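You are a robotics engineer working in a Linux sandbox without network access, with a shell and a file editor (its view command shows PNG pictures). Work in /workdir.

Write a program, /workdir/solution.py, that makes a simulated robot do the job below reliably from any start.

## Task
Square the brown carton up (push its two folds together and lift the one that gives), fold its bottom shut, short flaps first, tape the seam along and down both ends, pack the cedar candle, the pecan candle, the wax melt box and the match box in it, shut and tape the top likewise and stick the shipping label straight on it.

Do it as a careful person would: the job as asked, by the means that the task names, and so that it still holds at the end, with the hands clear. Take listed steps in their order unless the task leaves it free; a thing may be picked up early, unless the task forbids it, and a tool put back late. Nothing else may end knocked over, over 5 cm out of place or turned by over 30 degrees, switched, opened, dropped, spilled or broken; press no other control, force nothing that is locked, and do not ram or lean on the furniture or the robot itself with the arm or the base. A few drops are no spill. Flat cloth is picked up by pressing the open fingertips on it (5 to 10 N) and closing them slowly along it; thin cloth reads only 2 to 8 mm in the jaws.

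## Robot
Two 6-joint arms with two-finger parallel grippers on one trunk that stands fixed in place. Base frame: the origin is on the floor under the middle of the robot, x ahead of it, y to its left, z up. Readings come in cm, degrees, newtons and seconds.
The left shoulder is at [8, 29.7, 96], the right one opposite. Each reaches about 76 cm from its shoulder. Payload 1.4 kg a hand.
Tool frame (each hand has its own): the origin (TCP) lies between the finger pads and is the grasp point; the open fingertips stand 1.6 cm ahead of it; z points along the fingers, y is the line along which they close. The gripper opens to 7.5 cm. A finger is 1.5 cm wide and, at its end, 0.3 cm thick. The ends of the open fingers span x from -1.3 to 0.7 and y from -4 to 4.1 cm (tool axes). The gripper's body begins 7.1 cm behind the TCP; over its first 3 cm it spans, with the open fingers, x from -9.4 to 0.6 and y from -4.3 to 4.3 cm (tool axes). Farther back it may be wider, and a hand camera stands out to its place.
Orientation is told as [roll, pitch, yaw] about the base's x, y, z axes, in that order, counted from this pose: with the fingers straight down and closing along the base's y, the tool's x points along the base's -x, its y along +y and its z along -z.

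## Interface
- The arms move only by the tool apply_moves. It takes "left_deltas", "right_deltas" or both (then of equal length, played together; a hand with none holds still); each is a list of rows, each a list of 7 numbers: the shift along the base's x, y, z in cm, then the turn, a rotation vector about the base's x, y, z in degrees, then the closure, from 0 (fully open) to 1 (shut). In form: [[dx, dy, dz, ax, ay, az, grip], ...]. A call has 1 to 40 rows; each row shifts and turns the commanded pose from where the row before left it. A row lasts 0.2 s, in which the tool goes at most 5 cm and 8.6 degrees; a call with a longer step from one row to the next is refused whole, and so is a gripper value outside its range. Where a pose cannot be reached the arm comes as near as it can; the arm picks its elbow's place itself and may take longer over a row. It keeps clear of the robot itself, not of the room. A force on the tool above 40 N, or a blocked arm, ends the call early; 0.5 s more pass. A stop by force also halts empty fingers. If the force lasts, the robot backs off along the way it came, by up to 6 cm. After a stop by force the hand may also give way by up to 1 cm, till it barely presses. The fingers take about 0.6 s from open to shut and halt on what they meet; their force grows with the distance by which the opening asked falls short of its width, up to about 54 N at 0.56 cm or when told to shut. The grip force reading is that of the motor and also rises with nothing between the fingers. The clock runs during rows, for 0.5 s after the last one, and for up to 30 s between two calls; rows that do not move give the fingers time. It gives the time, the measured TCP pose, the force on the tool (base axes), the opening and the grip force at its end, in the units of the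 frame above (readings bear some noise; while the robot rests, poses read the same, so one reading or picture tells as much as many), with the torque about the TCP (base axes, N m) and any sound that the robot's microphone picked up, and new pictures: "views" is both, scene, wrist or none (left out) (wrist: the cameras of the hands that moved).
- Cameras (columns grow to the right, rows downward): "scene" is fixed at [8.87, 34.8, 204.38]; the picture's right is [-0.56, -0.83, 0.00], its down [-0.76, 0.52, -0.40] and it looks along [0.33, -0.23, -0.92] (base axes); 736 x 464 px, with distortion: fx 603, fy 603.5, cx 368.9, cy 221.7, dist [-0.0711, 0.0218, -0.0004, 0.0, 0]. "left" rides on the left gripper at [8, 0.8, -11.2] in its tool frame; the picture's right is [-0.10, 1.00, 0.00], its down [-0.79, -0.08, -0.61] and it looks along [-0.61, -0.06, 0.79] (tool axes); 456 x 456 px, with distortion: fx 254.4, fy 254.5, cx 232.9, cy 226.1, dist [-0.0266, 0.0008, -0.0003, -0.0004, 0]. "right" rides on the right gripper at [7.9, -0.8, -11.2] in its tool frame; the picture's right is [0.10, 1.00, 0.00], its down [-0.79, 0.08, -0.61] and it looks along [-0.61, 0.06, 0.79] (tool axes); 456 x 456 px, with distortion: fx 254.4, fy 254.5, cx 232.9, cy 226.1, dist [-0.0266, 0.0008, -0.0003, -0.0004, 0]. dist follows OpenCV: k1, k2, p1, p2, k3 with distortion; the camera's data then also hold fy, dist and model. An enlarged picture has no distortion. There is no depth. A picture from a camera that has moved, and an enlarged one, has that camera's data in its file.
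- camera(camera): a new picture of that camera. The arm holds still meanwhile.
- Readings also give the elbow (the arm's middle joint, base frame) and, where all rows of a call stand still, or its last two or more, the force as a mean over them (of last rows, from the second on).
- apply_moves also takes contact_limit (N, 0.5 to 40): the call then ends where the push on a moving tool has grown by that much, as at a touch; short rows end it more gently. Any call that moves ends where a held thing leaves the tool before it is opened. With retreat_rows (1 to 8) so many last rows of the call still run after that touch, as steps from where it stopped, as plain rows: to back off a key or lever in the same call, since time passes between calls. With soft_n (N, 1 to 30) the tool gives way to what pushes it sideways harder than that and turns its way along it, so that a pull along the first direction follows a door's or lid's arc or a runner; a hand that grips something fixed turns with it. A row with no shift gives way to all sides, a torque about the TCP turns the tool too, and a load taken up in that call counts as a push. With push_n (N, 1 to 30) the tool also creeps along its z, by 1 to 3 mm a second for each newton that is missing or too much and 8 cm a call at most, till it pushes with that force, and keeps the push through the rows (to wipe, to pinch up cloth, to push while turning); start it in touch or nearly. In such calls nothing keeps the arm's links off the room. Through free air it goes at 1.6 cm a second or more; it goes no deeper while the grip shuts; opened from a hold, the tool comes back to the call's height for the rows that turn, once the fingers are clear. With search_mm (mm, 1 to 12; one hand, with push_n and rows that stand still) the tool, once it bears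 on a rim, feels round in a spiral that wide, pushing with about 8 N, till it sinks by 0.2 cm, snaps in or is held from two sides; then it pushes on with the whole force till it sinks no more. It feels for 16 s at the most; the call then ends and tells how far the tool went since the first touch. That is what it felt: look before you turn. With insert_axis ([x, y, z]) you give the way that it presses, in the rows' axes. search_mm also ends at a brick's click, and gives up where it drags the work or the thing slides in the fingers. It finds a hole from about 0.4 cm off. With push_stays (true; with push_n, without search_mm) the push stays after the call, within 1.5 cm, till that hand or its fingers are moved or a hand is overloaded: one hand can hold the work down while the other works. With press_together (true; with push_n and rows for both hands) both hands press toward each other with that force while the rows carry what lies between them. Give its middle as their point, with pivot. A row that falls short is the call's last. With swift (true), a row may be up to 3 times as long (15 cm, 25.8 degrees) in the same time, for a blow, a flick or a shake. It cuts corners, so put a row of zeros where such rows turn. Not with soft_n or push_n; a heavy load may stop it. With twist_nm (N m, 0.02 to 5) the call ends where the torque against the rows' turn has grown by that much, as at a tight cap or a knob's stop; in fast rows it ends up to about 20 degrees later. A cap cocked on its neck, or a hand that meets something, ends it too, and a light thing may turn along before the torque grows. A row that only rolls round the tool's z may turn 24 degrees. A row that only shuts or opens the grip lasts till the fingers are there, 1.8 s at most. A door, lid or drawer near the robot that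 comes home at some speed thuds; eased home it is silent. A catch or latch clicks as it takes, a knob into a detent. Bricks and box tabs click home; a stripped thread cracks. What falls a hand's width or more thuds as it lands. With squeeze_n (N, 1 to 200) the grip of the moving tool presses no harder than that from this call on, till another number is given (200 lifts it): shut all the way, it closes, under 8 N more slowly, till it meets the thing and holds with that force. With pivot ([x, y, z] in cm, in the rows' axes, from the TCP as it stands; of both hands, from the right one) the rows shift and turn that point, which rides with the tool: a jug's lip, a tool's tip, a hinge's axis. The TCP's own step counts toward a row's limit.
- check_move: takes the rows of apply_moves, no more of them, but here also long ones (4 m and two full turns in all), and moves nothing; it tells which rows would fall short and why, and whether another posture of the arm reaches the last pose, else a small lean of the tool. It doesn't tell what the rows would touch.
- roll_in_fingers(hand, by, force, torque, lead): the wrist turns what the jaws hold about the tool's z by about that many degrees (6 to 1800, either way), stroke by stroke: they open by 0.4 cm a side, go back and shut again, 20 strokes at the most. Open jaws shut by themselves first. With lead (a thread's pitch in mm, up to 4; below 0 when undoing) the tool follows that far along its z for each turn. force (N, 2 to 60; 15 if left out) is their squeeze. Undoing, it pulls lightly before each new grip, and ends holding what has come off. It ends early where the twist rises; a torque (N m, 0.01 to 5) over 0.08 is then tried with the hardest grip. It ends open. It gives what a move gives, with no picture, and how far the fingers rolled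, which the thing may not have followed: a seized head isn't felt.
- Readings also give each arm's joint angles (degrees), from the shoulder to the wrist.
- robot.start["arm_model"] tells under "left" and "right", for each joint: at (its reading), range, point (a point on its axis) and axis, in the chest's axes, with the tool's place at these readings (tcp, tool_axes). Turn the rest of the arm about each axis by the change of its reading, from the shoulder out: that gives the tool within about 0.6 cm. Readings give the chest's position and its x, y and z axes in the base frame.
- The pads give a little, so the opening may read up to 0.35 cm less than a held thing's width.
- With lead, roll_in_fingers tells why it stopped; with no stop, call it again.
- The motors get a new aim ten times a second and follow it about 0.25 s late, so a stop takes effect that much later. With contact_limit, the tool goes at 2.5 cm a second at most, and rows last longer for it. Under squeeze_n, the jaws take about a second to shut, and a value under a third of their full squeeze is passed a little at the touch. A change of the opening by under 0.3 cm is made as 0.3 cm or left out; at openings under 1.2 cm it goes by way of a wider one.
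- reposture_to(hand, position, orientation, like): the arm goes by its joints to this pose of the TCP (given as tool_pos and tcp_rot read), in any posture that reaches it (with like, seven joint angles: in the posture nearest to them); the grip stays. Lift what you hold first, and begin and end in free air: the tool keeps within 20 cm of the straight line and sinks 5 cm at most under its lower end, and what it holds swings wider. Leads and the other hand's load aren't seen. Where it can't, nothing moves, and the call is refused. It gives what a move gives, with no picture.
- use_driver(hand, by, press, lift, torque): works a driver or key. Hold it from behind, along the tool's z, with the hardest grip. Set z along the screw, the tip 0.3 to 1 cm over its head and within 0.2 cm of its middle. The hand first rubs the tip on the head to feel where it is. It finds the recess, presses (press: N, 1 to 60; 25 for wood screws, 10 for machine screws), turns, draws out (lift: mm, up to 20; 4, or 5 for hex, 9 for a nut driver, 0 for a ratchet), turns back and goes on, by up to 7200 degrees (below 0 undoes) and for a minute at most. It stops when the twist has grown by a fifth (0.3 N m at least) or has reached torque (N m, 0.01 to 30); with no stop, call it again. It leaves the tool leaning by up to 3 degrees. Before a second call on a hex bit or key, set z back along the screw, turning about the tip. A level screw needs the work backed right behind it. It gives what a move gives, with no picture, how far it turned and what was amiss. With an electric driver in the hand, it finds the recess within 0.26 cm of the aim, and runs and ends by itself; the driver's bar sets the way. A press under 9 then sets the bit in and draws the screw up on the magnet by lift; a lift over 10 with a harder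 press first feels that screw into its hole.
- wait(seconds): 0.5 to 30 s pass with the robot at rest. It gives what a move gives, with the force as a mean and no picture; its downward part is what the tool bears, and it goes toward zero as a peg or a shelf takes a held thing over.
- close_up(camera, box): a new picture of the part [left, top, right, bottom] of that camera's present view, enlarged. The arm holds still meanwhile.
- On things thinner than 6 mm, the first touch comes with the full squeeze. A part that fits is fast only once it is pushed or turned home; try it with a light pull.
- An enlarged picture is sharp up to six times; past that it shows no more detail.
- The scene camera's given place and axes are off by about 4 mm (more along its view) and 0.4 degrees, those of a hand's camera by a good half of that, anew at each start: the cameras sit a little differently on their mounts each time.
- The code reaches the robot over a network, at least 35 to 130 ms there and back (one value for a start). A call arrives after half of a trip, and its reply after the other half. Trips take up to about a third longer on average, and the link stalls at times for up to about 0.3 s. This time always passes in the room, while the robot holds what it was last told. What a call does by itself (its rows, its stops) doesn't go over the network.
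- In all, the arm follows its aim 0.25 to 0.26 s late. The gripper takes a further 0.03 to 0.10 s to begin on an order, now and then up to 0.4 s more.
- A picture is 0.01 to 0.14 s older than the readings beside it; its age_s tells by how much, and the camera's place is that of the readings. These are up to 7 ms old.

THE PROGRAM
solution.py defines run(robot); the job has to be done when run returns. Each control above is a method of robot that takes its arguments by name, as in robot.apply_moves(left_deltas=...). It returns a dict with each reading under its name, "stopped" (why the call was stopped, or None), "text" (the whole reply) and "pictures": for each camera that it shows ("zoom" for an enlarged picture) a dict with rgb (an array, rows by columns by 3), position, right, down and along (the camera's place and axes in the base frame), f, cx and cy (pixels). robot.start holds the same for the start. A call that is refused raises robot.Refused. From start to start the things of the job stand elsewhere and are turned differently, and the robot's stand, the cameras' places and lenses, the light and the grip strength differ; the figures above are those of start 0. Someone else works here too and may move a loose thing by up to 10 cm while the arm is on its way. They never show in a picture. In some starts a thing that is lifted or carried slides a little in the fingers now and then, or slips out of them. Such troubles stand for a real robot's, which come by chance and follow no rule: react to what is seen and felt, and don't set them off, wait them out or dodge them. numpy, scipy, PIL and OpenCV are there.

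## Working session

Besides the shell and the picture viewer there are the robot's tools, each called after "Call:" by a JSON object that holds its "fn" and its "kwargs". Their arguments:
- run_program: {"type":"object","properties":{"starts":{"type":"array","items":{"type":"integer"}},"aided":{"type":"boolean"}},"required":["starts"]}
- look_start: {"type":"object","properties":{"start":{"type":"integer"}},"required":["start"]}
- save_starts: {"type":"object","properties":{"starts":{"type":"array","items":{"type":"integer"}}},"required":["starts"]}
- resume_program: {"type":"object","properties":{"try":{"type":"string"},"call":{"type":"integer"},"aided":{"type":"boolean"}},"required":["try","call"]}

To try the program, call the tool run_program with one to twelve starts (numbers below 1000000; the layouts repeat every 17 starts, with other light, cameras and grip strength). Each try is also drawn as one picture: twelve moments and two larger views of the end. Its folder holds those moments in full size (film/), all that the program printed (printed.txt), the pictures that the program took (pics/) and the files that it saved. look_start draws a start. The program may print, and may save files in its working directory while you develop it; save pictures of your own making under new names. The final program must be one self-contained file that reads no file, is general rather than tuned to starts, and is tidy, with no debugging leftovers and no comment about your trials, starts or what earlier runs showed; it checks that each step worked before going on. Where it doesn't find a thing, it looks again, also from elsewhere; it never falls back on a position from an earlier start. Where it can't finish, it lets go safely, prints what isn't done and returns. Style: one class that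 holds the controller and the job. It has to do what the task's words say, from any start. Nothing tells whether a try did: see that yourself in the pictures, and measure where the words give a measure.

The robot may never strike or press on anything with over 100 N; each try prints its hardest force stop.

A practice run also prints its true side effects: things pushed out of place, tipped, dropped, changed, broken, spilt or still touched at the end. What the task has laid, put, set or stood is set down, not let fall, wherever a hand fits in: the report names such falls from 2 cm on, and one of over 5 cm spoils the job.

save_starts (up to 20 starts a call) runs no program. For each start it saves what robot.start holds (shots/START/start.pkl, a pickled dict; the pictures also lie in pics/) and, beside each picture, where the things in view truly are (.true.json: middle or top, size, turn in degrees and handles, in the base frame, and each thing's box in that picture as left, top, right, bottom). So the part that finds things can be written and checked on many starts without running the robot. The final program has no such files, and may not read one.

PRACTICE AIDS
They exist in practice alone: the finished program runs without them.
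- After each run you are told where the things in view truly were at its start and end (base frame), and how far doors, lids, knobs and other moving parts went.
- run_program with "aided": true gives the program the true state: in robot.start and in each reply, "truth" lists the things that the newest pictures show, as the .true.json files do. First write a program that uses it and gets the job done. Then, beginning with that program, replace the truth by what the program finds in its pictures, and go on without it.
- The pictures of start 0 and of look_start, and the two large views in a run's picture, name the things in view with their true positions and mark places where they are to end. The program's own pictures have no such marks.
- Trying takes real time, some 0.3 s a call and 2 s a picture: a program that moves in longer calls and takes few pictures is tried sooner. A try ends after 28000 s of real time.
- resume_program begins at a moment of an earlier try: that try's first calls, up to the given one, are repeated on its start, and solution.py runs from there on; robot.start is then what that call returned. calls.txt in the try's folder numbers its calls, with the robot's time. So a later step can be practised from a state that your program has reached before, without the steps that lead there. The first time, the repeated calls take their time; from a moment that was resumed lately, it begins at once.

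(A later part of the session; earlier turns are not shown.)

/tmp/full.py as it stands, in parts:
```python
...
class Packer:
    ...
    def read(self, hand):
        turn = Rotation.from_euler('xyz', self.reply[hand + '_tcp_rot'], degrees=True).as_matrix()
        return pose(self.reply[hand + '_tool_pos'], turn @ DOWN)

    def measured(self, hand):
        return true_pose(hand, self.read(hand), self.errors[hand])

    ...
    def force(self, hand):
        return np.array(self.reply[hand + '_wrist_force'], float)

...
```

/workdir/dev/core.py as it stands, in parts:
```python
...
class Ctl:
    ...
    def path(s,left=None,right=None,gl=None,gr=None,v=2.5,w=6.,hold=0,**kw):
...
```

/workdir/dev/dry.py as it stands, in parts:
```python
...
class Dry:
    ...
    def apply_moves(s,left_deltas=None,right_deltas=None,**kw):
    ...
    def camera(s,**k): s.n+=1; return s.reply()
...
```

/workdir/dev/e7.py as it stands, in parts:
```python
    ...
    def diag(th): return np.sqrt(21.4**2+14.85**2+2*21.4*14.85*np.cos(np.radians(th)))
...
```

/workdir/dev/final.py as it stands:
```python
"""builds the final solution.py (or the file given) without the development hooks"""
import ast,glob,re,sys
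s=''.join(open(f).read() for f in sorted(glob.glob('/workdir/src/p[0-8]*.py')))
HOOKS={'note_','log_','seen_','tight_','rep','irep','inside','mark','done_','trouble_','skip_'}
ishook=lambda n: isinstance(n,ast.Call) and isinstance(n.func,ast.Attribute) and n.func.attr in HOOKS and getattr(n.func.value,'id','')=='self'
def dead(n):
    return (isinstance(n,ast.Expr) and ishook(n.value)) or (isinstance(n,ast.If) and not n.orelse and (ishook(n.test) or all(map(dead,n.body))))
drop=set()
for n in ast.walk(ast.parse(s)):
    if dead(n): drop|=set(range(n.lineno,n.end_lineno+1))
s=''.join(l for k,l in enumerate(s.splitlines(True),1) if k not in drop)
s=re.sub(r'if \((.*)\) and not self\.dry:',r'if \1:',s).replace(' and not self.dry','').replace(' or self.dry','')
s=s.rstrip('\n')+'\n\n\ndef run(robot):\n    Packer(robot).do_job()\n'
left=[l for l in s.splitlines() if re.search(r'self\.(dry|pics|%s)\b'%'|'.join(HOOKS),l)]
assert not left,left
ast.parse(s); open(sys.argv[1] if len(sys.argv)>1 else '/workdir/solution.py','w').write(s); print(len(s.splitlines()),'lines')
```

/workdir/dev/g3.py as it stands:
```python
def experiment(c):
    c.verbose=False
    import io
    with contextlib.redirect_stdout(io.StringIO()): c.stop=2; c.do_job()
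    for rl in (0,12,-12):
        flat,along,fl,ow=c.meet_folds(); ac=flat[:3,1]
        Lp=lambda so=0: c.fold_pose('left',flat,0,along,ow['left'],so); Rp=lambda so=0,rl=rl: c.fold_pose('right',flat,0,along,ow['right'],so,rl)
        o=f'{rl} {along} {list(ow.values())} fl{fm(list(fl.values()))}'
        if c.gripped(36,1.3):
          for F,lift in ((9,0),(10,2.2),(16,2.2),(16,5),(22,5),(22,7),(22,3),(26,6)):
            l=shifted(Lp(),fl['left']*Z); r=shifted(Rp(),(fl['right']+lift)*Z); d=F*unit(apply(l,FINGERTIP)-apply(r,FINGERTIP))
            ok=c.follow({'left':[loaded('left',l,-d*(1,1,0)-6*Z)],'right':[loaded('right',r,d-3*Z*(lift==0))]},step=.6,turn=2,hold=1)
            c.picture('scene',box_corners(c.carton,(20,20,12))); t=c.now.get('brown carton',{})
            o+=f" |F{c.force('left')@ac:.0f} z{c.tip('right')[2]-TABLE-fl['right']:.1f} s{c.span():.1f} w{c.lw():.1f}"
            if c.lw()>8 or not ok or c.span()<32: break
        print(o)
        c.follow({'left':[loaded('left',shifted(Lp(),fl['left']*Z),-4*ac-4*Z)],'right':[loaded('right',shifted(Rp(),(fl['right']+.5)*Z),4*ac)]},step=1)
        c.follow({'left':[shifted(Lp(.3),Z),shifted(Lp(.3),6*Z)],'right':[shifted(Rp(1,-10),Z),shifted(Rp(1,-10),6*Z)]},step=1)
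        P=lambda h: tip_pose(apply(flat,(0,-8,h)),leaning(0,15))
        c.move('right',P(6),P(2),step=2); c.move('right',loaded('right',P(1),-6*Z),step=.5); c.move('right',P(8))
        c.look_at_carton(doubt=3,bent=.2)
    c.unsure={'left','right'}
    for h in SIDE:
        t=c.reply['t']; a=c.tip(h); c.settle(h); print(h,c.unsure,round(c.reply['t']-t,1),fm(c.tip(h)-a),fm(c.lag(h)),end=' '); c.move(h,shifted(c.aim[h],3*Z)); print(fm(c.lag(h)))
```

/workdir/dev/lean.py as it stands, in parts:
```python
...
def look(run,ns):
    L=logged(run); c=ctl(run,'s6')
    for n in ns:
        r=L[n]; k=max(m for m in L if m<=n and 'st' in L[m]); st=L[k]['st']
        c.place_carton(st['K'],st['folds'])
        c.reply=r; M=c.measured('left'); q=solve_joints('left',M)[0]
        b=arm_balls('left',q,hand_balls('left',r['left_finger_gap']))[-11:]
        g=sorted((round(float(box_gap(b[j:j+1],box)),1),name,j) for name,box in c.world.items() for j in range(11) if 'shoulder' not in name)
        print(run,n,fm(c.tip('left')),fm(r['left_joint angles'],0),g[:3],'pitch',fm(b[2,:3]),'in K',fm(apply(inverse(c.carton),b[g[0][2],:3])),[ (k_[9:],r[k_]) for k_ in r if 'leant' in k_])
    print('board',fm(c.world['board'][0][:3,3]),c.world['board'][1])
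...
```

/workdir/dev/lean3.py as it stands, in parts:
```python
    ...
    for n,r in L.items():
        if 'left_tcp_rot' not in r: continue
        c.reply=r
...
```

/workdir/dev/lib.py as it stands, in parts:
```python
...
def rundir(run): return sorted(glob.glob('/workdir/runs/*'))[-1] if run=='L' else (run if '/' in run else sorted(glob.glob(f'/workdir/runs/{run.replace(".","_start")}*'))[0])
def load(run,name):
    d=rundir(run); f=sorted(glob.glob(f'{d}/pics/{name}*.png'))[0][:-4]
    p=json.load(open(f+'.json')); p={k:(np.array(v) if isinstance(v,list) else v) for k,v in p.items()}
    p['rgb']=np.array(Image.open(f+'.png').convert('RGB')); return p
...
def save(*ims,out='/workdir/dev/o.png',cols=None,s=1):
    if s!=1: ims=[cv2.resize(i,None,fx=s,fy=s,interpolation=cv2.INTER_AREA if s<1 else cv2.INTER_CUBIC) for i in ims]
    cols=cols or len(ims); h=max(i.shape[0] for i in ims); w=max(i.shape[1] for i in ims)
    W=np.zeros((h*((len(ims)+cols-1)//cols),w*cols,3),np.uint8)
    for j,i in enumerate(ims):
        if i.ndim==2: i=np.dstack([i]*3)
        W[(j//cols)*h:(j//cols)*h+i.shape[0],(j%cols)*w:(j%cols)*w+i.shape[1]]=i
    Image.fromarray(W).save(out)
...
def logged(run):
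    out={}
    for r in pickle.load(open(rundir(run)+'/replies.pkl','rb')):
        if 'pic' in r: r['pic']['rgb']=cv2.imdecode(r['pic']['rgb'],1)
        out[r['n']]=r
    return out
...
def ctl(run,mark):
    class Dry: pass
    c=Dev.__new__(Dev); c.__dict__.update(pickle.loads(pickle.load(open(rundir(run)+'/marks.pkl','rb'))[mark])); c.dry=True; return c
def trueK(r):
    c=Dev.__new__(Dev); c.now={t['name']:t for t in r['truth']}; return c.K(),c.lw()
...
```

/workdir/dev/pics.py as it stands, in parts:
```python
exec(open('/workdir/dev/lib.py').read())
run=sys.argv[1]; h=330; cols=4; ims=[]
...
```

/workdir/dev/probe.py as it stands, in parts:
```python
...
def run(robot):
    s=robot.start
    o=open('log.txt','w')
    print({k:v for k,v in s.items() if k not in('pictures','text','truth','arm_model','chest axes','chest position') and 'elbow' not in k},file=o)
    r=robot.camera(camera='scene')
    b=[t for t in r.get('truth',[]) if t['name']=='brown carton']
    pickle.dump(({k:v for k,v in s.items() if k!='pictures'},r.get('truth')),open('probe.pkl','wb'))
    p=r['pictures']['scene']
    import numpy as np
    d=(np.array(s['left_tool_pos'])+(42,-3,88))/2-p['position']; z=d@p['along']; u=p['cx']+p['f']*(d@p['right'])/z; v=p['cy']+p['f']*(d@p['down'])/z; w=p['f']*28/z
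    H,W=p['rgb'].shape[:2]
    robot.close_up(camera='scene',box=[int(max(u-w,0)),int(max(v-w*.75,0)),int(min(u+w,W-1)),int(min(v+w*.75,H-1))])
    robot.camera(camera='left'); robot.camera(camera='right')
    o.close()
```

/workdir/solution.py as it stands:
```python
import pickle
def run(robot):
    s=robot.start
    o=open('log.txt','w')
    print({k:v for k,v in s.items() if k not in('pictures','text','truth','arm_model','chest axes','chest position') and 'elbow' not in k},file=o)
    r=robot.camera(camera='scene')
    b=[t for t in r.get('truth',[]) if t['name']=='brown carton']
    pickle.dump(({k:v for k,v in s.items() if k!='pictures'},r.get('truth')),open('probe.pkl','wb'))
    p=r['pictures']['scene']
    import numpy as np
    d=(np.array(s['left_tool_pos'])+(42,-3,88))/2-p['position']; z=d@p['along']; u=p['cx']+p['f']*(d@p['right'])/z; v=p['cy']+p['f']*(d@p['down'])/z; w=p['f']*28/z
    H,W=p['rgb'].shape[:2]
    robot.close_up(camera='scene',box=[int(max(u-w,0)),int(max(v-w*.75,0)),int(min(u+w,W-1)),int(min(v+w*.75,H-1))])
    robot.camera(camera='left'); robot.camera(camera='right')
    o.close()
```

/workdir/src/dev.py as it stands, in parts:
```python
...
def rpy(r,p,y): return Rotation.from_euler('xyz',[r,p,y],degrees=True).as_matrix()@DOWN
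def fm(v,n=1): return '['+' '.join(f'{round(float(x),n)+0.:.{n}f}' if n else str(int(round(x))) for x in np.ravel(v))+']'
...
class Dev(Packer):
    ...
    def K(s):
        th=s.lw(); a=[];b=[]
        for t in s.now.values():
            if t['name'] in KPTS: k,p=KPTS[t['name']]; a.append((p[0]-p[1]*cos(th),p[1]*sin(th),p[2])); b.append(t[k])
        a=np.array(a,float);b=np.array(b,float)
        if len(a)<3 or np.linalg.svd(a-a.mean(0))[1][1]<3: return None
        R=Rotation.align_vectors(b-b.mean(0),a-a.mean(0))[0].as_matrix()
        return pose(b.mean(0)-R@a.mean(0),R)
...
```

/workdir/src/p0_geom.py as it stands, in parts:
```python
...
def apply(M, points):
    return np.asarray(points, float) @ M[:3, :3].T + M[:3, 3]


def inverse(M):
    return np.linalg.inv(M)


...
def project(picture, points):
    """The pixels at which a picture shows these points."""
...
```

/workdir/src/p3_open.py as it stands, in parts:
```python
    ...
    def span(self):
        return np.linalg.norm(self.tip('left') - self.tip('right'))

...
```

```bash
cd /workdir && cut -c1-330 runs/094_start196/log.txt; python3 - <<'E'
exec(open('/workdir/dev/lib.py').read())
f=sorted(x[:3] for x in os.listdir(rundir('094.196')+'/pics') if x.endswith('png'))[-3:]
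a=load('091.196','242'); b=load('094.196',f[0]); c=load('094.196',f[1])
def crop(p,P,w=9):
    uv=project(p,np.array([P]))[0]; z=(np.array(P)-p['position'])@p['along']; r=int(p['f']*w/z); u,v=uv.astype(int)
    return cv2.resize(p['rgb'][max(v-r,0):v+r,max(u-r,0):u+r],(420,420),interpolation=cv2.INTER_CUBIC)
save(crop(a,(54,8,92)),crop(b,(54,8,94)),cv2.resize(c['rgb'],(420,420)))
L=logged('086.177'); c=ctl('086.177','s6')
for n in range(300,314):
    r=L[n]
    if 'left_tcp_rot' in r: c.reply=r; print(n,fm(c.tip('left')),fm(c.force('left'),0),fm(c.tip('right')),f'{c.span():.1f}',fm(r['left_joint angles'],0))
    else: K=trueK(r)[0]; print(n,K is not None and (fm(K[:3,3]),fm(K[2,:3],2),'tip in K',fm(apply(inverse(K),c.tip('left')))))
E
```

```text
{'stopped': None, 't': 444.0, 'left_tool_pos': [52.36, 7.93, 90.12], 'left_tcp_rot': [-62.4, -62.4, -22.7], 'left_wrist_force': [-4.3, -0.9, 0.0], 'left_wrist_torque': [-0.02, 0.02, 0.0], 'left_finger_gap': 0.0, 'left_finger_force': 0.6, 'left_joint angles': [7.9, 45.5, 0.0, 84.5, 11.4, 16.0, -25.5], 'right_tool_pos': [27.19, -3
300 [54.7 2.5 87.8] [-1 5 -1] [40.1 -13.6 86.3] 21.7 [17 58 0 52 46 44 -15]
301 [55.0 2.9 86.2] [5 5 1] [40.4 -13.1 84.6] 21.7 [16 58 0 55 42 44 -16]
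302 [55.0 2.9 85.8] [4 5 0] [40.4 -13.2 84.1] 21.7 [16 59 0 55 42 44 -16]
303 [56.6 6.0 85.1] [-4 0 0] [37.9 -16.1 84.3] 28.9 [12 66 0 41 54 41 -20]
304 ('[45.9 -0.3 81.2]', '[0.00 0.00 1.00]', 'tip in K', '[11.8 -3.9 3.8]')
305 [56.8 9.7 85.1] [-8 0 0] [37.9 -16.1 84.3] 31.9 [8 67 0 41 58 39 -26]
306 [56.8 9.6 85.0] [4 0 3] [37.9 -16.1 84.3] 31.9 [8 65 0 45 55 39 -26]
307 [56.8 9.6 85.0] [4 0 2] [37.9 -11.5 83.7] 28.4 [8 65 0 45 55 39 -26]
308 ('[47.0 2.3 81.2]', '[0.00 0.00 1.00]', 'tip in K', '[11.6 -4.0 3.7]')
309 [56.5 13.2 85.0] [-3 -2 2] [37.9 -11.5 83.7] 30.9 [5 65 0 43 61 38 -33]
310 [56.6 13.4 84.9] [-4 -1 0] [37.9 -11.5 83.7] 31.2 [4 66 0 44 59 34 -31]
311 [56.6 13.4 85.0] [-4 -1 1] [40.3 -10.2 83.5] 28.7 [3 66 0 44 59 34 -31]
312 ('[47.2 5.4 81.2]', '[0.00 0.00 1.00]', 'tip in K', '[11.7 -4.0 3.7]')
313 [56.3 17.4 84.1] [-7 -1 0] [40.3 -10.2 83.5] 31.9 [-1 71 0 37 70 33 -38]
```

View /workdir/dev/o.png

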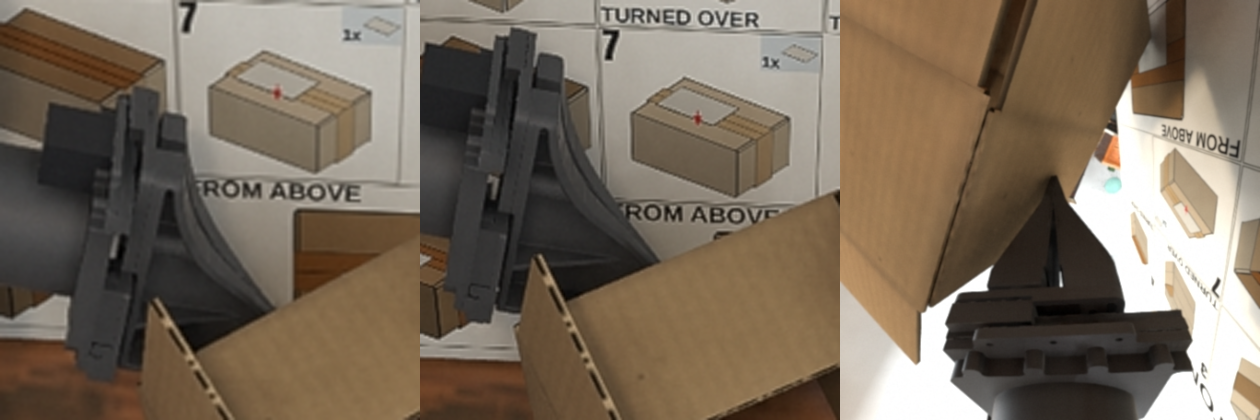

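```bash
cd /workdir && grep -n "^PINCH\|PINCH_ROLL.*=\|^FINGERTIP" src/p0*.py; grep -a -B1 -A3 "#304 saw" runs/086_start177/log.txt | cut -c1-170;  grep -aoh "<pinch: [^>]*>" runs/08[456]_*/log.txt | sed 's/[^-0-9. ]//g' | awk '{print $1,$2,$3}' | sort | uniq -c | sort -rn | head -12 | tr -s ' \n' ' '; python3 - <<'E'
exec(open('/workdir/dev/lib.py').read())
L=logged('086.177'); c=ctl('086.177','s6')
for n in [*range(294,300),*range(313,322)]:
    r=L[n]
    if 'left_tcp_rot' in r: c.reply=r; print(n,fm(c.tip('left')),fm(c.force('left'),0),f'{c.span():.1f}',fm(r['left_tcp_rot'],0))
    else: K=trueK(r)[0]; print(n,K is not None and (fm(K[:3,3]),fm(K[2,:3],2),'tip in K',fm(apply(inverse(K),c.tip('left'))),'wall normal in tool',fm(c.measured('left')[:3,:3].T@K[:3,0],2)))
R=rpy(-62.4,-62.4,-22.7); print(fm(R.T@vec(cos(33),sin(33),0),2))
E
```

```text
src/p0_geom.py:26:FINGERTIP = np.array([0, 0, 1.6])
src/p0_geom.py:49:PINCH, PINCH_ROLL, PINCH_SKEW, SQUEEZE = 6.5, 15., 1.2, 14.
<hold: [0.0 -2.8 3.0]-1 2.0> <pinch: [32 45 45 32 15 15] > #294 saw q0.75/1  err[1.0 -0.3 0.0]-0,-0 | fb90
<skew: [] 1.8> #304 saw q0.89/1  err[1.0 -0.3 0.0]-0,-1 | K[45.9 -0.3 81.2] x48
<hold: [0.0 0.0 2.0]0 2.0> <pinch: [32 45 45 40 15 15] > #308 saw q0.90/1  err[1.0 -0.4 0.0]0,-0 | K[47.0 2.3 81.2] x56
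<hold: [0.0 0.0 2.0]0 2.0> <pinch: [40 45 45 40 15 15] > #312 saw q0.92/1  err[1.0 -0.3 0.0]0,-0 | K[47.2 5.4 81.2] x60
<hold: [0.0 0.0 2.0]0 2.0> <pinch: [40 45 45 40 15 15] > #316 saw q0.90/1  err[1.0 -0.3 0.0]-0,-0 | bb90 K[47.3 7.8 81.2] x59
 65 32 60 60 36 40 15 15 23 32 45 45 18 40 45 45 17 40 30 30 15 40 60 60 3 40 0 30 3 32 30 30 3 32 15 15 2 40 0 0 1 40 75 75 1 40 30 60 294 ('[41.4 -2.2 83.6]', '[0.00 1.00 0.00]', 'tip in K', '[5.8 12.7 3.3]', 'wall normal in tool', '[0.98 0.10 0.19]')
295 [53.0 5.5 80.0] [4 1 0] 25.9 [-41 -33 -28]
296 [52.6 4.4 80.8] [4 1 -2] 23.7 [-41 -33 -28]
297 [52.0 3.8 80.9] [6 5 0] 21.8 [-40 -34 -28]
298 [53.3 3.0 85.1] [0 4 -1] 21.8 [-40 -33 -28]
299 [54.4 2.5 87.8] [-4 6 0] 21.7 [-40 -34 -29]
313 [56.3 17.4 84.1] [-7 -1 0] 31.9 [-49 -34 -23]
314 [55.6 17.2 82.7] [5 1 -1] 31.3 [-49 -32 -20]
315 [55.5 17.2 82.7] [5 1 -2] 28.5 [-49 -32 -20]
316 ('[47.3 7.8 81.2]', '[0.00 0.00 1.00]', 'tip in K', '[12.3 -2.4 1.4]', 'wall normal in tool', '[-0.20 0.73 -0.65]')
317 [55.8 19.8 83.9] [-8 -2 0] 30.9 [-48 -33 -20]
318 [55.9 19.8 83.9] [-4 -2 0] 30.9 [-48 -33 -20]
319 [55.9 19.8 83.9] [-4 -2 1] 28.9 [-48 -33 -20]
320 ('[47.3 7.8 81.2]', '[0.00 0.00 1.00]', 'tip in K', '[14.7 -1.4 2.6]', 'wall normal in tool', '[-0.20 0.74 -0.64]')
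321 [54.9 18.6 82.6] [7 2 0] 25.6 [-49 -32 -19]
[-0.26 0.83 -0.50]
```

```bash
cd /workdir && cat > /tmp/q.py <<'E'
exec(open('/workdir/dev/lib.py').read())
import re
tot=0
for d in sorted(glob.glob('/workdir/runs/0[6-9]*_*')):
    if not os.path.exists(d+'/replies.pkl') or not os.path.exists(d+'/log.txt'): continue
    t=open(d+'/log.txt',errors='ignore').read()
    ev=re.findall(r'<pinch: \[([^\]]*)\] > #\d+ saw[^\n]*\n<skew: [^>]*> #(\d+) saw',t)
    if not ev: continue
    try:
        L={r['n']:r for r in pickle.load(open(d+'/replies.pkl','rb'))}
    except Exception: continue
    for st,n in ev:
        r=L.get(int(n))
        if not r or 'st' not in r or not r.get('truth'): continue
        K=trueK(r)[0]
        if K is None: continue
        x=[apply(inverse(K)@r['st']['M'][h],FINGERTIP)[0] for h in SIDE]; tot+=1
        if abs(x[0]+x[1])>3.2: print(d[-12:],n,st,fm(x))
print(tot)
E
python3 /tmp/q.py
cat > dev/probe2.py <<'E'
import numpy as np
from scipy.spatial.transform import Rotation as Ro
ORDER='SEQ'
def run(robot):
    o=open('log.txt','w'); n=np.array([np.cos(np.radians(33)),np.sin(np.radians(33)),0]); Z=np.array([0,0,1.]); st={'r':robot.start}
    def R(): return Ro.from_euler('xyz',st['r']['left_tcp_rot'],degrees=True).as_matrix()@np.diag([-1.,1,-1])
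    def mv(d=np.zeros(3),w=np.zeros(3),g=1,k=4):
        st['r']=robot.apply_moves(left_deltas=[[*(np.array(d)/k),*(np.array(w)/k),g]]*k+[[0]*6+[g]],pivot=(R()@(.5,0,1.6)).tolist())
    def say(tag):
        t={t['name']:t for t in robot.camera(camera='scene')['truth']}; t.update({t['name']:t for t in robot.camera(camera='left')['truth']})
        print(tag,t.get('brown carton left wall',{}).get('centre'),np.round(st['r']['left_tool_pos']+R()@(.5,0,1.6),1),file=o,flush=True)
    def test(tag): mv(2.5*Z); say(tag); mv(-2.5*Z)
    say('start'); mv(-2.6*Z); say('down'); test('plain')
    lean=np.cross(R()[:,2],-n); lean/=np.linalg.norm(lean); z=R()[:,2]
    for a in ORDER.split():
        if a=='open': mv(.5*n,g=.8); mv(-.5*n)
        elif a[0]=='s': mv(-float(a[1:])*Z)
        else: w=float(a[1:])*(z if a[0]=='r' else lean); mv(w=w); test(a+' turned'); mv(w=-w)
        test(a)
E
sed 's/SEQ/open l-12 r15 l12 r-15 s1.5 s2/' dev/probe2.py > solution.py
```

```text
081_start121 173 32 60 60 40 0 0 [17.2 -9.4]
083_start121 89 32 60 60 40 30 30 [17.5 -3.4]
083_start129 104 32 60 60 32 60 60 [15.8 -11.8]
084_start121 121 40 45 45 40 15 15 [12.3 -15.8]
084_start121 144 40 60 60 40 0 0 [11.9 -15.9]
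084_start121 199 32 60 60 40 15 15 [17.2 -11.5]
084_start121 237 32 45 45 40 30 30 [17.0 -7.3]
084_start127 87 40 15 15 40 15 15 [17.5 -13.5]
084_start127 179 40 0 0 40 15 15 [11.2 -18.2]
084_start127 204 40 0 0 40 15 15 [10.9 -18.2]
084_start127 249 40 15 15 32 15 15 [15.9 -11.1]
084_start127 294 40 30 30 32 0 0 [18.5 -10.0]
084_start127 325 40 30 30 32 0 0 [17.5 -12.1]
084_start127 349 40 30 30 40 -15 -15 [16.2 -12.9]
084_start127 405 40 30 60 32 -15 -15 [16.2 -12.0]
084_start127 434 32 45 45 32 -15 -15 [16.9 -11.6]
084_start127 463 32 45 45 32 -15 -15 [17.7 -10.5]
084_start127 493 32 45 45 32 -15 -15 [17.9 -9.7]
084_start127 523 40 45 45 40 -15 -15 [17.8 -10.3]
084_start127 552 32 30 30 32 0 0 [17.6 -10.9]
084_start127 583 40 30 30 32 0 0 [18.0 -12.3]
084_start127 613 32 45 45 32 -15 -15 [17.4 -10.5]
084_start127 643 32 30 30 40 -15 -15 [17.2 -10.9]
084_start127 672 40 30 30 40 -15 -15 [16.1 -12.8]
084_start127 847 40 0 30 40 -15 -15 [12.1 -17.4]
084_start129 94 40 15 15 32 75 75 [9.3 -19.2]
084_start135 84 40 30 30 40 30 30 [15.1 -9.4]
084_start140 94 40 15 15 32 30 30 [17.3 -7.6]
086_start177 304 32 45 45 32 15 15 [11.8 -17.1]
244
```

Call:
{"fn": "resume_program", "kwargs": {"try": "091_start196", "call": 207, "aided": true}}

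```text
start 196: the program ran to its end; ended at 508 s after 65 calls; force stops 0; side effects: none; picture: runs/095_start196/film.png
truly, at the start (base frame, cm): brown carton middle [36.5, 6.6, 76.2], turned -102.0 degrees; cedar candle middle [45.5, 34.4, 78.3], turned -91.0 degrees; brown carton inside top [32.1, 7.5, 83.6], turned -102.0 degrees; pecan candle middle [37.5, 25.6, 78.3], turned -91.0 degrees; wax melt box middle [45.5, 25.4, 77.8], turned -91.0 degrees; match box middle [37.5, 34.7, 77.5], turned -91.0 degrees; shipping label middle [39.3, -30.5, 83.5], turned -116.0 degrees; brown carton back bottom flap middle [25.0, -5.8, 77.1], turned to 0.0 degrees (shut 90.0, open 0.0); brown carton back wall middle [33.6, -7.6, 77.1], turned to 178.0 degrees (shut 90.0, open 0.0); brown carton front bottom flap middle [27.9, 8.4, 76.2], turned to 0.0 degrees (shut 90.0, open 0.0); brown carton left bottom flap middle [29.0, 11.5, 76.8], turned to 0.0 degrees (shut 90.0, open 0.0); brown carton left wall middle [37.2, 9.8, 76.8], turned to 2.0 degrees (shut 90.0, open 0.0); brown carton back top flap middle [42.2, -9.3, 77.1], turned to 0.0 degrees (shut 90.0, open 0.0); brown carton front top flap middle [45.1, 4.9, 76.2], turned to 0.0 degrees (shut 90.0, open 0.0); brown carton left top flap middle [45.4, 8.1, 76.8], turned to 0.0 degrees (shut 90.0, open 0.0); order tray middle [41.4, 30.0, 76.6], turned -91.0 degrees
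truly, at the end (base frame, cm): brown carton middle [39.1, 7.4, 88.4], turned -150.0 degrees; cedar candle middle [45.5, 34.4, 78.3], turned -91.0 degrees; brown carton inside top [42.8, 1.0, 92.8], turned -150.0 degrees; pecan candle middle [37.5, 25.6, 78.3], turned -91.0 degrees; wax melt box middle [45.5, 25.4, 77.8], turned -91.0 degrees; match box middle [37.5, 34.7, 77.5], turned -91.0 degrees; shipping label middle [39.3, -30.5, 83.5], turned -116.0 degrees; brown carton left wall middle [52.0, 6.3, 88.4], turned to 88.8 degrees (shut 90.0, open 0.0); brown carton left top flap middle [51.9, 6.2, 80.0], turned to 1.4 degrees (shut 90.0, open 0.0); brown carton left bottom flap middle [48.8, 4.5, 93.7], turned to 79.4 degrees (shut 90.0, open 0.0); leaflet middle [67.2, 11.5, 89.3], turned -88.0 degrees; brown carton back wall middle [46.3, -5.6, 88.4], turned to 91.2 degrees (shut 90.0, open 0.0); brown carton front top flap middle [39.1, 7.4, 79.6], turned to 0.9 degrees (shut 90.0, open 0.0); brown carton back top flap middle [46.1, -5.1, 79.6], turned to 7.7 degrees (shut 90.0, open 0.0); brown carton front bottom flap middle [39.5, 6.9, 97.1], turned to 9.5 degrees (shut 90.0, open 0.0); brown carton back bottom flap middle [46.4, -5.6, 97.1], turned to -0.7 degrees (shut 90.0, open 0.0)
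truly, parts that move: brown carton back bottom flap turns from 90 (shut) to 0 (open) degrees: 0 at the start, -0.8 to 0 on the way, -0.7 at the end; brown carton back wall turns from 90 (shut) to 0 (open) degrees: 178 at the start, 90.8 to 178 on the way, 91.2 at the end; brown carton front bottom flap turns from 90 (shut) to 0 (open) degrees: 0 at the start, 0 to 9.6 on the way, 9.5 at the end; brown carton left bottom flap turns from 90 (shut) to 0 (open) degrees: 0 at the start, 0 to 79.5 on the way, 79.4 at the end; brown carton left wall turns from 90 (shut) to 0 (open) degrees: 2 at the start, 2 to 89.2 on the way, 88.8 at the end; brown carton back top flap turns from 90 (shut) to 0 (open) degrees: 0 at the start, 0 to 7.8 on the way, 7.7 at the end; brown carton front top flap turns from 90 (shut) to 0 (open) degrees: 0 at the start, 0 to 1.1 on the way, 0.9 at the end; brown carton left top flap turns from 90 (shut) to 0 (open) degrees: 0 at the start, 0 to 2.5 on the way, 1.4 at the end
```

```bash
cd /workdir && cat runs/095_start196/log.txt
```

```text
start [51.8, 6.0, 90.7] [52.2  6.5 89.3]
down [52.1, 6.1, 88.9] [52.5  6.5 87.5]
plain [51.7, 6.3, 89.3] [52.   6.6 88. ]
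open [51.9, 6.5, 89.5] [52.2  6.8 88.2]
l-12 turned [51.9, 6.6, 89.4] [52.2  6.8 88.1]
l-12 [52.0, 6.3, 89.0] [52.3  6.7 87.8]
r15 turned [52.1, 6.2, 88.4] [52.3  6.9 88. ]
r15 [52.0, 6.3, 88.4] [52.4  6.7 87.8]
l12 turned [52.0, 6.3, 88.4] [53.6  6.6 91.7]
l12 [52.0, 6.3, 88.4] [53.2  6.7 90.2]
r-15 turned [52.0, 6.3, 88.4] [53.2  6.5 90.2]
r-15 [52.0, 6.3, 88.4] [53.2  6.7 90.4]
s1.5 [52.0, 6.3, 88.4] [53.1  6.7 88.7]
s2 [52.0, 6.3, 88.4] [53.2  6.7 86.7]
```

```bash
cd /workdir && python3 dev/final.py && python3 dev/lint.py solution.py; wc -l src/*.py solution.py; diff -r src bak/src_091 && echo same
```

```text
2490 lines
unused in spot {'self'}
unused in best {'self'}
unused in fold_pose {'self'}
unused in pinch_pose {'self'}
unused in attempt {'self'}
undefined attrs set() unread set()
long lines 0 139
   161 src/dev.py
   527 src/p0_geom.py
   369 src/p0_vis.py
   247 src/p1_ctl.py
   286 src/p2_see.py
   238 src/p3_open.py
   175 src/p4_turn.py
    97 src/p5_fold.py
   239 src/p6_gun.py
   207 src/p7_pack.py
   157 src/p8_job.py
  2490 solution.py
  5193 total
same
```

```bash
cd /workdir && cat src/p4_turn.py
```

```text
    # ---- turning the carton

    def pinch_pose(self, hand, K, hold, lean, swing, standoff=0.):
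        """The pose of a shut hand that meets a wall with one corner of its fingertips, on the x axis of the hold."""
        side, axle = SIDE[hand], K @ hold
        R = rot(Z, heading(axle[:, 0]) - 90) @ rot(Y, -swing) @ rot(X, -side * lean) @ DOWN @ rot(Z, -side * PINCH_ROLL)
        return tip_pose(apply(axle, side * (pinch_span(hold) / 2 + standoff) * X), R) @ pose(-.5 * X)

    def pinch_path(self, hand, way, hold, style):
        """The hand's poses along the carton's way. Style: its lean off the wall, its swing at first and at last."""
        lean, first, last = style
        return [self.pinch_pose(hand, K, hold, lean, swing) for K, swing in zip(way, np.linspace(first, last, len(way)))]

    def pinch_style(self, hand, way, hold):
        """The most room that the hand has along the carton's way, and the style that gives it."""
        styles = np.array([(lean, first, first + more) for lean in (32, 40, 50) for first in range(-45, 76, 15) for more in (-30, 0, 30)])
        ends = lambda style: [self.pinch_pose(hand, K, hold, style[0], swing, 3.3) for K, swing in zip(way[[0, -1]], style[1:])]
        paths = [[first, *self.pinch_path(hand, way, hold, style), last] for style in styles for first, last in [ends(style)]]
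        room = np.minimum(self.rooms(hand, paths, 0, ['carton'], give=5)[0], 2)
        score = room - .022 * np.abs(styles[:, 1] - styles[:, 2]) - np.abs(styles - (40, 15, 15)) @ (.02, .002, .002)
        return room[score.argmax()], styles[score.argmax()]

    def way_to(self, goal, count=12):
        return carry_path(self.carton, goal, plate_corners(carton_plates(np.eye(4), self.folds)), count)

    def carry_plan(self, goal):
        """The room that the hands have to carry the carton to the goal, the hold for it, and each hand's style."""
        way, plans = self.way_to(goal, 5), []
        for hold in carton_holds(self.carton, goal):
            rooms, styles = zip(*(self.pinch_style(hand, way, hold) for hand in SIDE))
            plans.append((min(rooms), hold, dict(zip(SIDE, styles))))
            if min(rooms) > ENOUGH_ROOM:
                break
        return max(plans, key=lambda plan: plan[0])

    def carry(self, goal):
        """Takes the carton between two fingertips, on which it can turn, and sets it down at the goal."""
        off = lambda hand, K, end, standoff: self.pinch_pose(hand, K, hold, style[hand][0], style[hand][end], standoff)
        for _ in self.till_still():
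            room, hold, style = self.carry_plan(goal)
            self.log_('hold', hold, room)
            self.log_('pinch', list(style.values()), [])
            if room < -1.5:
                raise RuntimeError('no room to hold the carton')
            for hand in SIDE:
                self.travel(hand, off(hand, self.carton, 1, 3.3), gap=0)
        K, end = self.carton, 1
        way, axle = self.way_to(goal), (K @ hold)[:3, 0]
        lags = dict.fromkeys(SIDE, np.zeros(3))
        for standoff, share in (1.7, 1), (1, .7):
            self.follow({hand: [shifted(off(hand, K, 1, standoff), lags[hand])] for hand in SIDE}, step=.8)
            offs = {hand: apply(off(hand, K, 1, standoff), FINGERTIP) - self.tip(hand) for hand in SIDE}
            lags = {hand: lags[hand] + share * (offs[hand] - (share < 1) * axle * (offs[hand] @ axle)) for hand in SIDE}
        paths = {hand: [loaded(hand, shifted(M, lags[hand]), -SIDE[hand] * PINCH * (at @ hold)[:3, 0])
                        for at, M in zip(way, self.pinch_path(hand, way, hold, style[hand]))] for hand in SIDE}
        self.follow({hand: [shifted(off(hand, K, 1, -.2), lags[hand]), paths[hand][0]] for hand in SIDE}, step=.8, hold=2)
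        self.log_('skew', [], 10 * (self.tip('left') - self.tip('right')) @ (K @ hold)[:3, 1])
        self.note_('held', self.span())
        if (self.gripped(pinch_span(hold), 1.4) and self.follow({hand: path[1:4] for hand, path in paths.items()}, step=1, turn=3)
                and self.gripped(pinch_span(hold), 2)):
            for first in (4, 7, 10):
                self.follow({hand: path[first:first + 3] for hand, path in paths.items()}, step=1, turn=3)
                self.note_(first)
            self.follow({hand: [shifted(path[-1], -.4 * Z)] for hand, path in paths.items()}, step=.5, hold=2)
            self.note_('down')
            K, end = goal, 2
        self.follow({hand: [off(hand, K, end, 3.3)] for hand in SIDE}, step=.8)
        self.place_carton(K)

    def flap_grips(self, hand, goal, spread):
        """For several places on each upright flap: the room that the hand has to take the carton by it to the goal, the wall,
        the hand's poses and the arm's balls on the way."""
        K, angle = self.carton, self.angle
        stages = ((K, angle, 0, -2), (K, angle, 0, 3), (blend(K, goal, .5), (angle + 90) / 2, spread, 3),
                  (goal, 90, spread / 5, 3), (goal, 90, spread / 5, -2))
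        leans, rolls = np.array(list(itertools.product(range(-50, 51, 10), (0, 180)))).T
        for wall, along in itertools.product(LONG_WALLS if spread else WALLS, (-.3, 0, .3)):
            places = [at @ flap_frame(wall, round(K[2, 2]), -out, bent) @ pose((along * WALLS[wall], 0, FLAP - depth))
                      for at, bent, out, depth in stages]
            paths = np.array([places @ tip_pose(0, rot(Y, lean) @ DOWN @ rot(Z, roll)) for lean, roll in zip(leans, rolls)])
            room, balls = self.rooms(hand, paths, 5, ['carton'])
            room = np.minimum(room, self.rooms(hand, paths[:, :2], 5, ['carton ' + wall])[0]).clip(max=2) - .015 * np.abs(leans)
            yield room.max(), wall, paths[room.argmax()], balls[room.argmax()]

    def draw_square(self, goal, spread=0):
        """Takes the standing carton by two of its upright flaps, draws it square, and slides it to the goal.

        Spread: by how many degrees it bends the two long flaps outward meanwhile.
        """
        def room(pair):
            rooms, walls, paths, balls = zip(*pair)
            lever = np.linalg.norm((paths[0] - paths[1])[1, :3, 3])
            return min(*rooms, arm_gap(*balls).min() - 3) - 5 * (walls[0] == walls[1]) + .05 * (lever - 20)

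        for _ in self.till_still(bent=3):
            pairs = itertools.product(*(self.flap_grips(hand, goal, spread) for hand in SIDE))
            pair = self.best(list(pairs), room, 'draw the carton square')
            paths = {hand: path for hand, (_, _, path, _) in zip(SIDE, pair)}
            for hand in SIDE:
                self.travel(hand, paths[hand][0], gap=5)
        stages = lambda *numbers: {hand: path[list(numbers)] for hand, path in paths.items()}
        self.follow(stages(1), step=1)
        self.follow({}, dict.fromkeys(SIDE, 0), hold=6, squeeze_n=SQUEEZE)
        self.note_('gripped')
        self.follow(stages(2, 3), step=.8, turn=2, hold=2)
        self.note_('drawn')
        self.follow({}, dict.fromkeys(SIDE, 4), hold=3)
        self.follow(stages(4), step=1.2)
        self.place_carton(goal, angle=90)

    def see_tumbled(self, before):
        """Finds the carton where it is thought to be, or else near there or where it was before, turned and tumbled."""
        expected, angle, found = self.carton, self.angle, []
        if self.look_at_carton(doubt=4, bent=4) > GOOD_FIT:
            return
        self.place_carton(expected, angle=angle)
        self.clear_hands()
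        ways_up = list(dict.fromkeys([quarters(expected), quarters(before), 0, 1, 2, 3]))
        for way_up, yaw, K in itertools.product(ways_up, (0, 60, -60), (expected, before)):
            guess = turned(K, K[:3, 3], Z, yaw) @ spun(90 * (way_up - quarters(K)), 0)
            self.place_carton(standing(guess, self.folds, angle), angle=angle)
            found.append((self.look_at_carton(doubt=10, bent=8) - .05 * ways_up.index(way_up), self.carton, self.angle))
            if found[-1][0] > GOOD_FIT + .07:
                break
        match, K, seen = max(found, key=lambda sight: sight[0])
        self.place_carton(K if match > POOR_FIT else expected, angle=seen if match > POOR_FIT else angle)
        if match <= POOR_FIT:
            raise RuntimeError('the carton is lost from sight')

    def next_turn(self, goal):
        """Where to set the carton down after a quarter turn toward the goal; or first, where it lies too cramped for that."""
        K, steps = self.carton, [goal]
        near = lambda M: [standing(shifted(M, (x, y, 0)), self.folds) for x in (0, 2, -2, 4, -4) for y in (0, 3, -3)]
        yawed = lambda M, yaw: turned(M, M[:3, 3], Z, yaw - heading(M[:, 0]))
        toward = lambda yaw, most: heading(K[:, 0]) + np.clip(wrap(yaw - heading(K[:, 0])), -most, most)

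        def roomiest(places):
            found = []
            for M in sorted(places, key=lambda M: -min(self.carton_room(M), 2))[:6]:
                found.append((min(self.carton_room(M), self.carry_plan(M)[0]), M))
                if found[-1][0] > ENOUGH_ROOM:
                    break
            return max(found, key=lambda place: place[0])

        if (quarters(goal) - quarters(K)) % 2 == 0:
            steps = [M for turn in (90, -90) for M in near(blend(K @ spun(180, 0), goal, .5) @ spun(turn, 0))]
        elif not self.folds:
            steps = near(yawed(shifted(goal, 2 * X), toward(heading(goal[:, 0]), 20)))
        room, step = roomiest(steps)
        if room < ENOUGH_ROOM:
            more, aside = roomiest(near(yawed(pose(step[:3, 3], K[:3, :3]), toward(75, 35))))
            if more > room + .2 and apart(K, aside) > 3:
                return aside
        return step

    def stand_carton(self, goal, slack):
        """Brings the carton to within the slack of this pose: a quarter turn at a time, and by sliding it."""
        for moves in range(9):
            if quarters(self.carton) == 1 and not self.folds and abs(self.angle - 90) > 7:
                self.square_up()
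            K, askew = self.carton, not self.folds and abs(self.angle - 90) > 4 + moves
            if quarters(K) != quarters(goal):
                self.carry(self.next_turn(goal))
            elif askew or apart(K, goal) > max(slack, min(1 + moves, 3)):
                (self.carry if self.folds else self.draw_square)(blend(K, goal, 1 / steps_between(K, goal, 30, 50)))
            else:
                return
            self.see_tumbled(K)
        raise RuntimeError('the carton does not come to stand in its place')

    def carton_room(self, K, folds=None):
        """How much room the carton has at this pose, from the things round it and from the table's edge."""
        points = plate_points(carton_plates(K, self.folds if folds is None else folds))
        return min(self.clear_of(points), points[:, 0].min() - self.edge + (4 if quarters(K) == 2 else 6))
```

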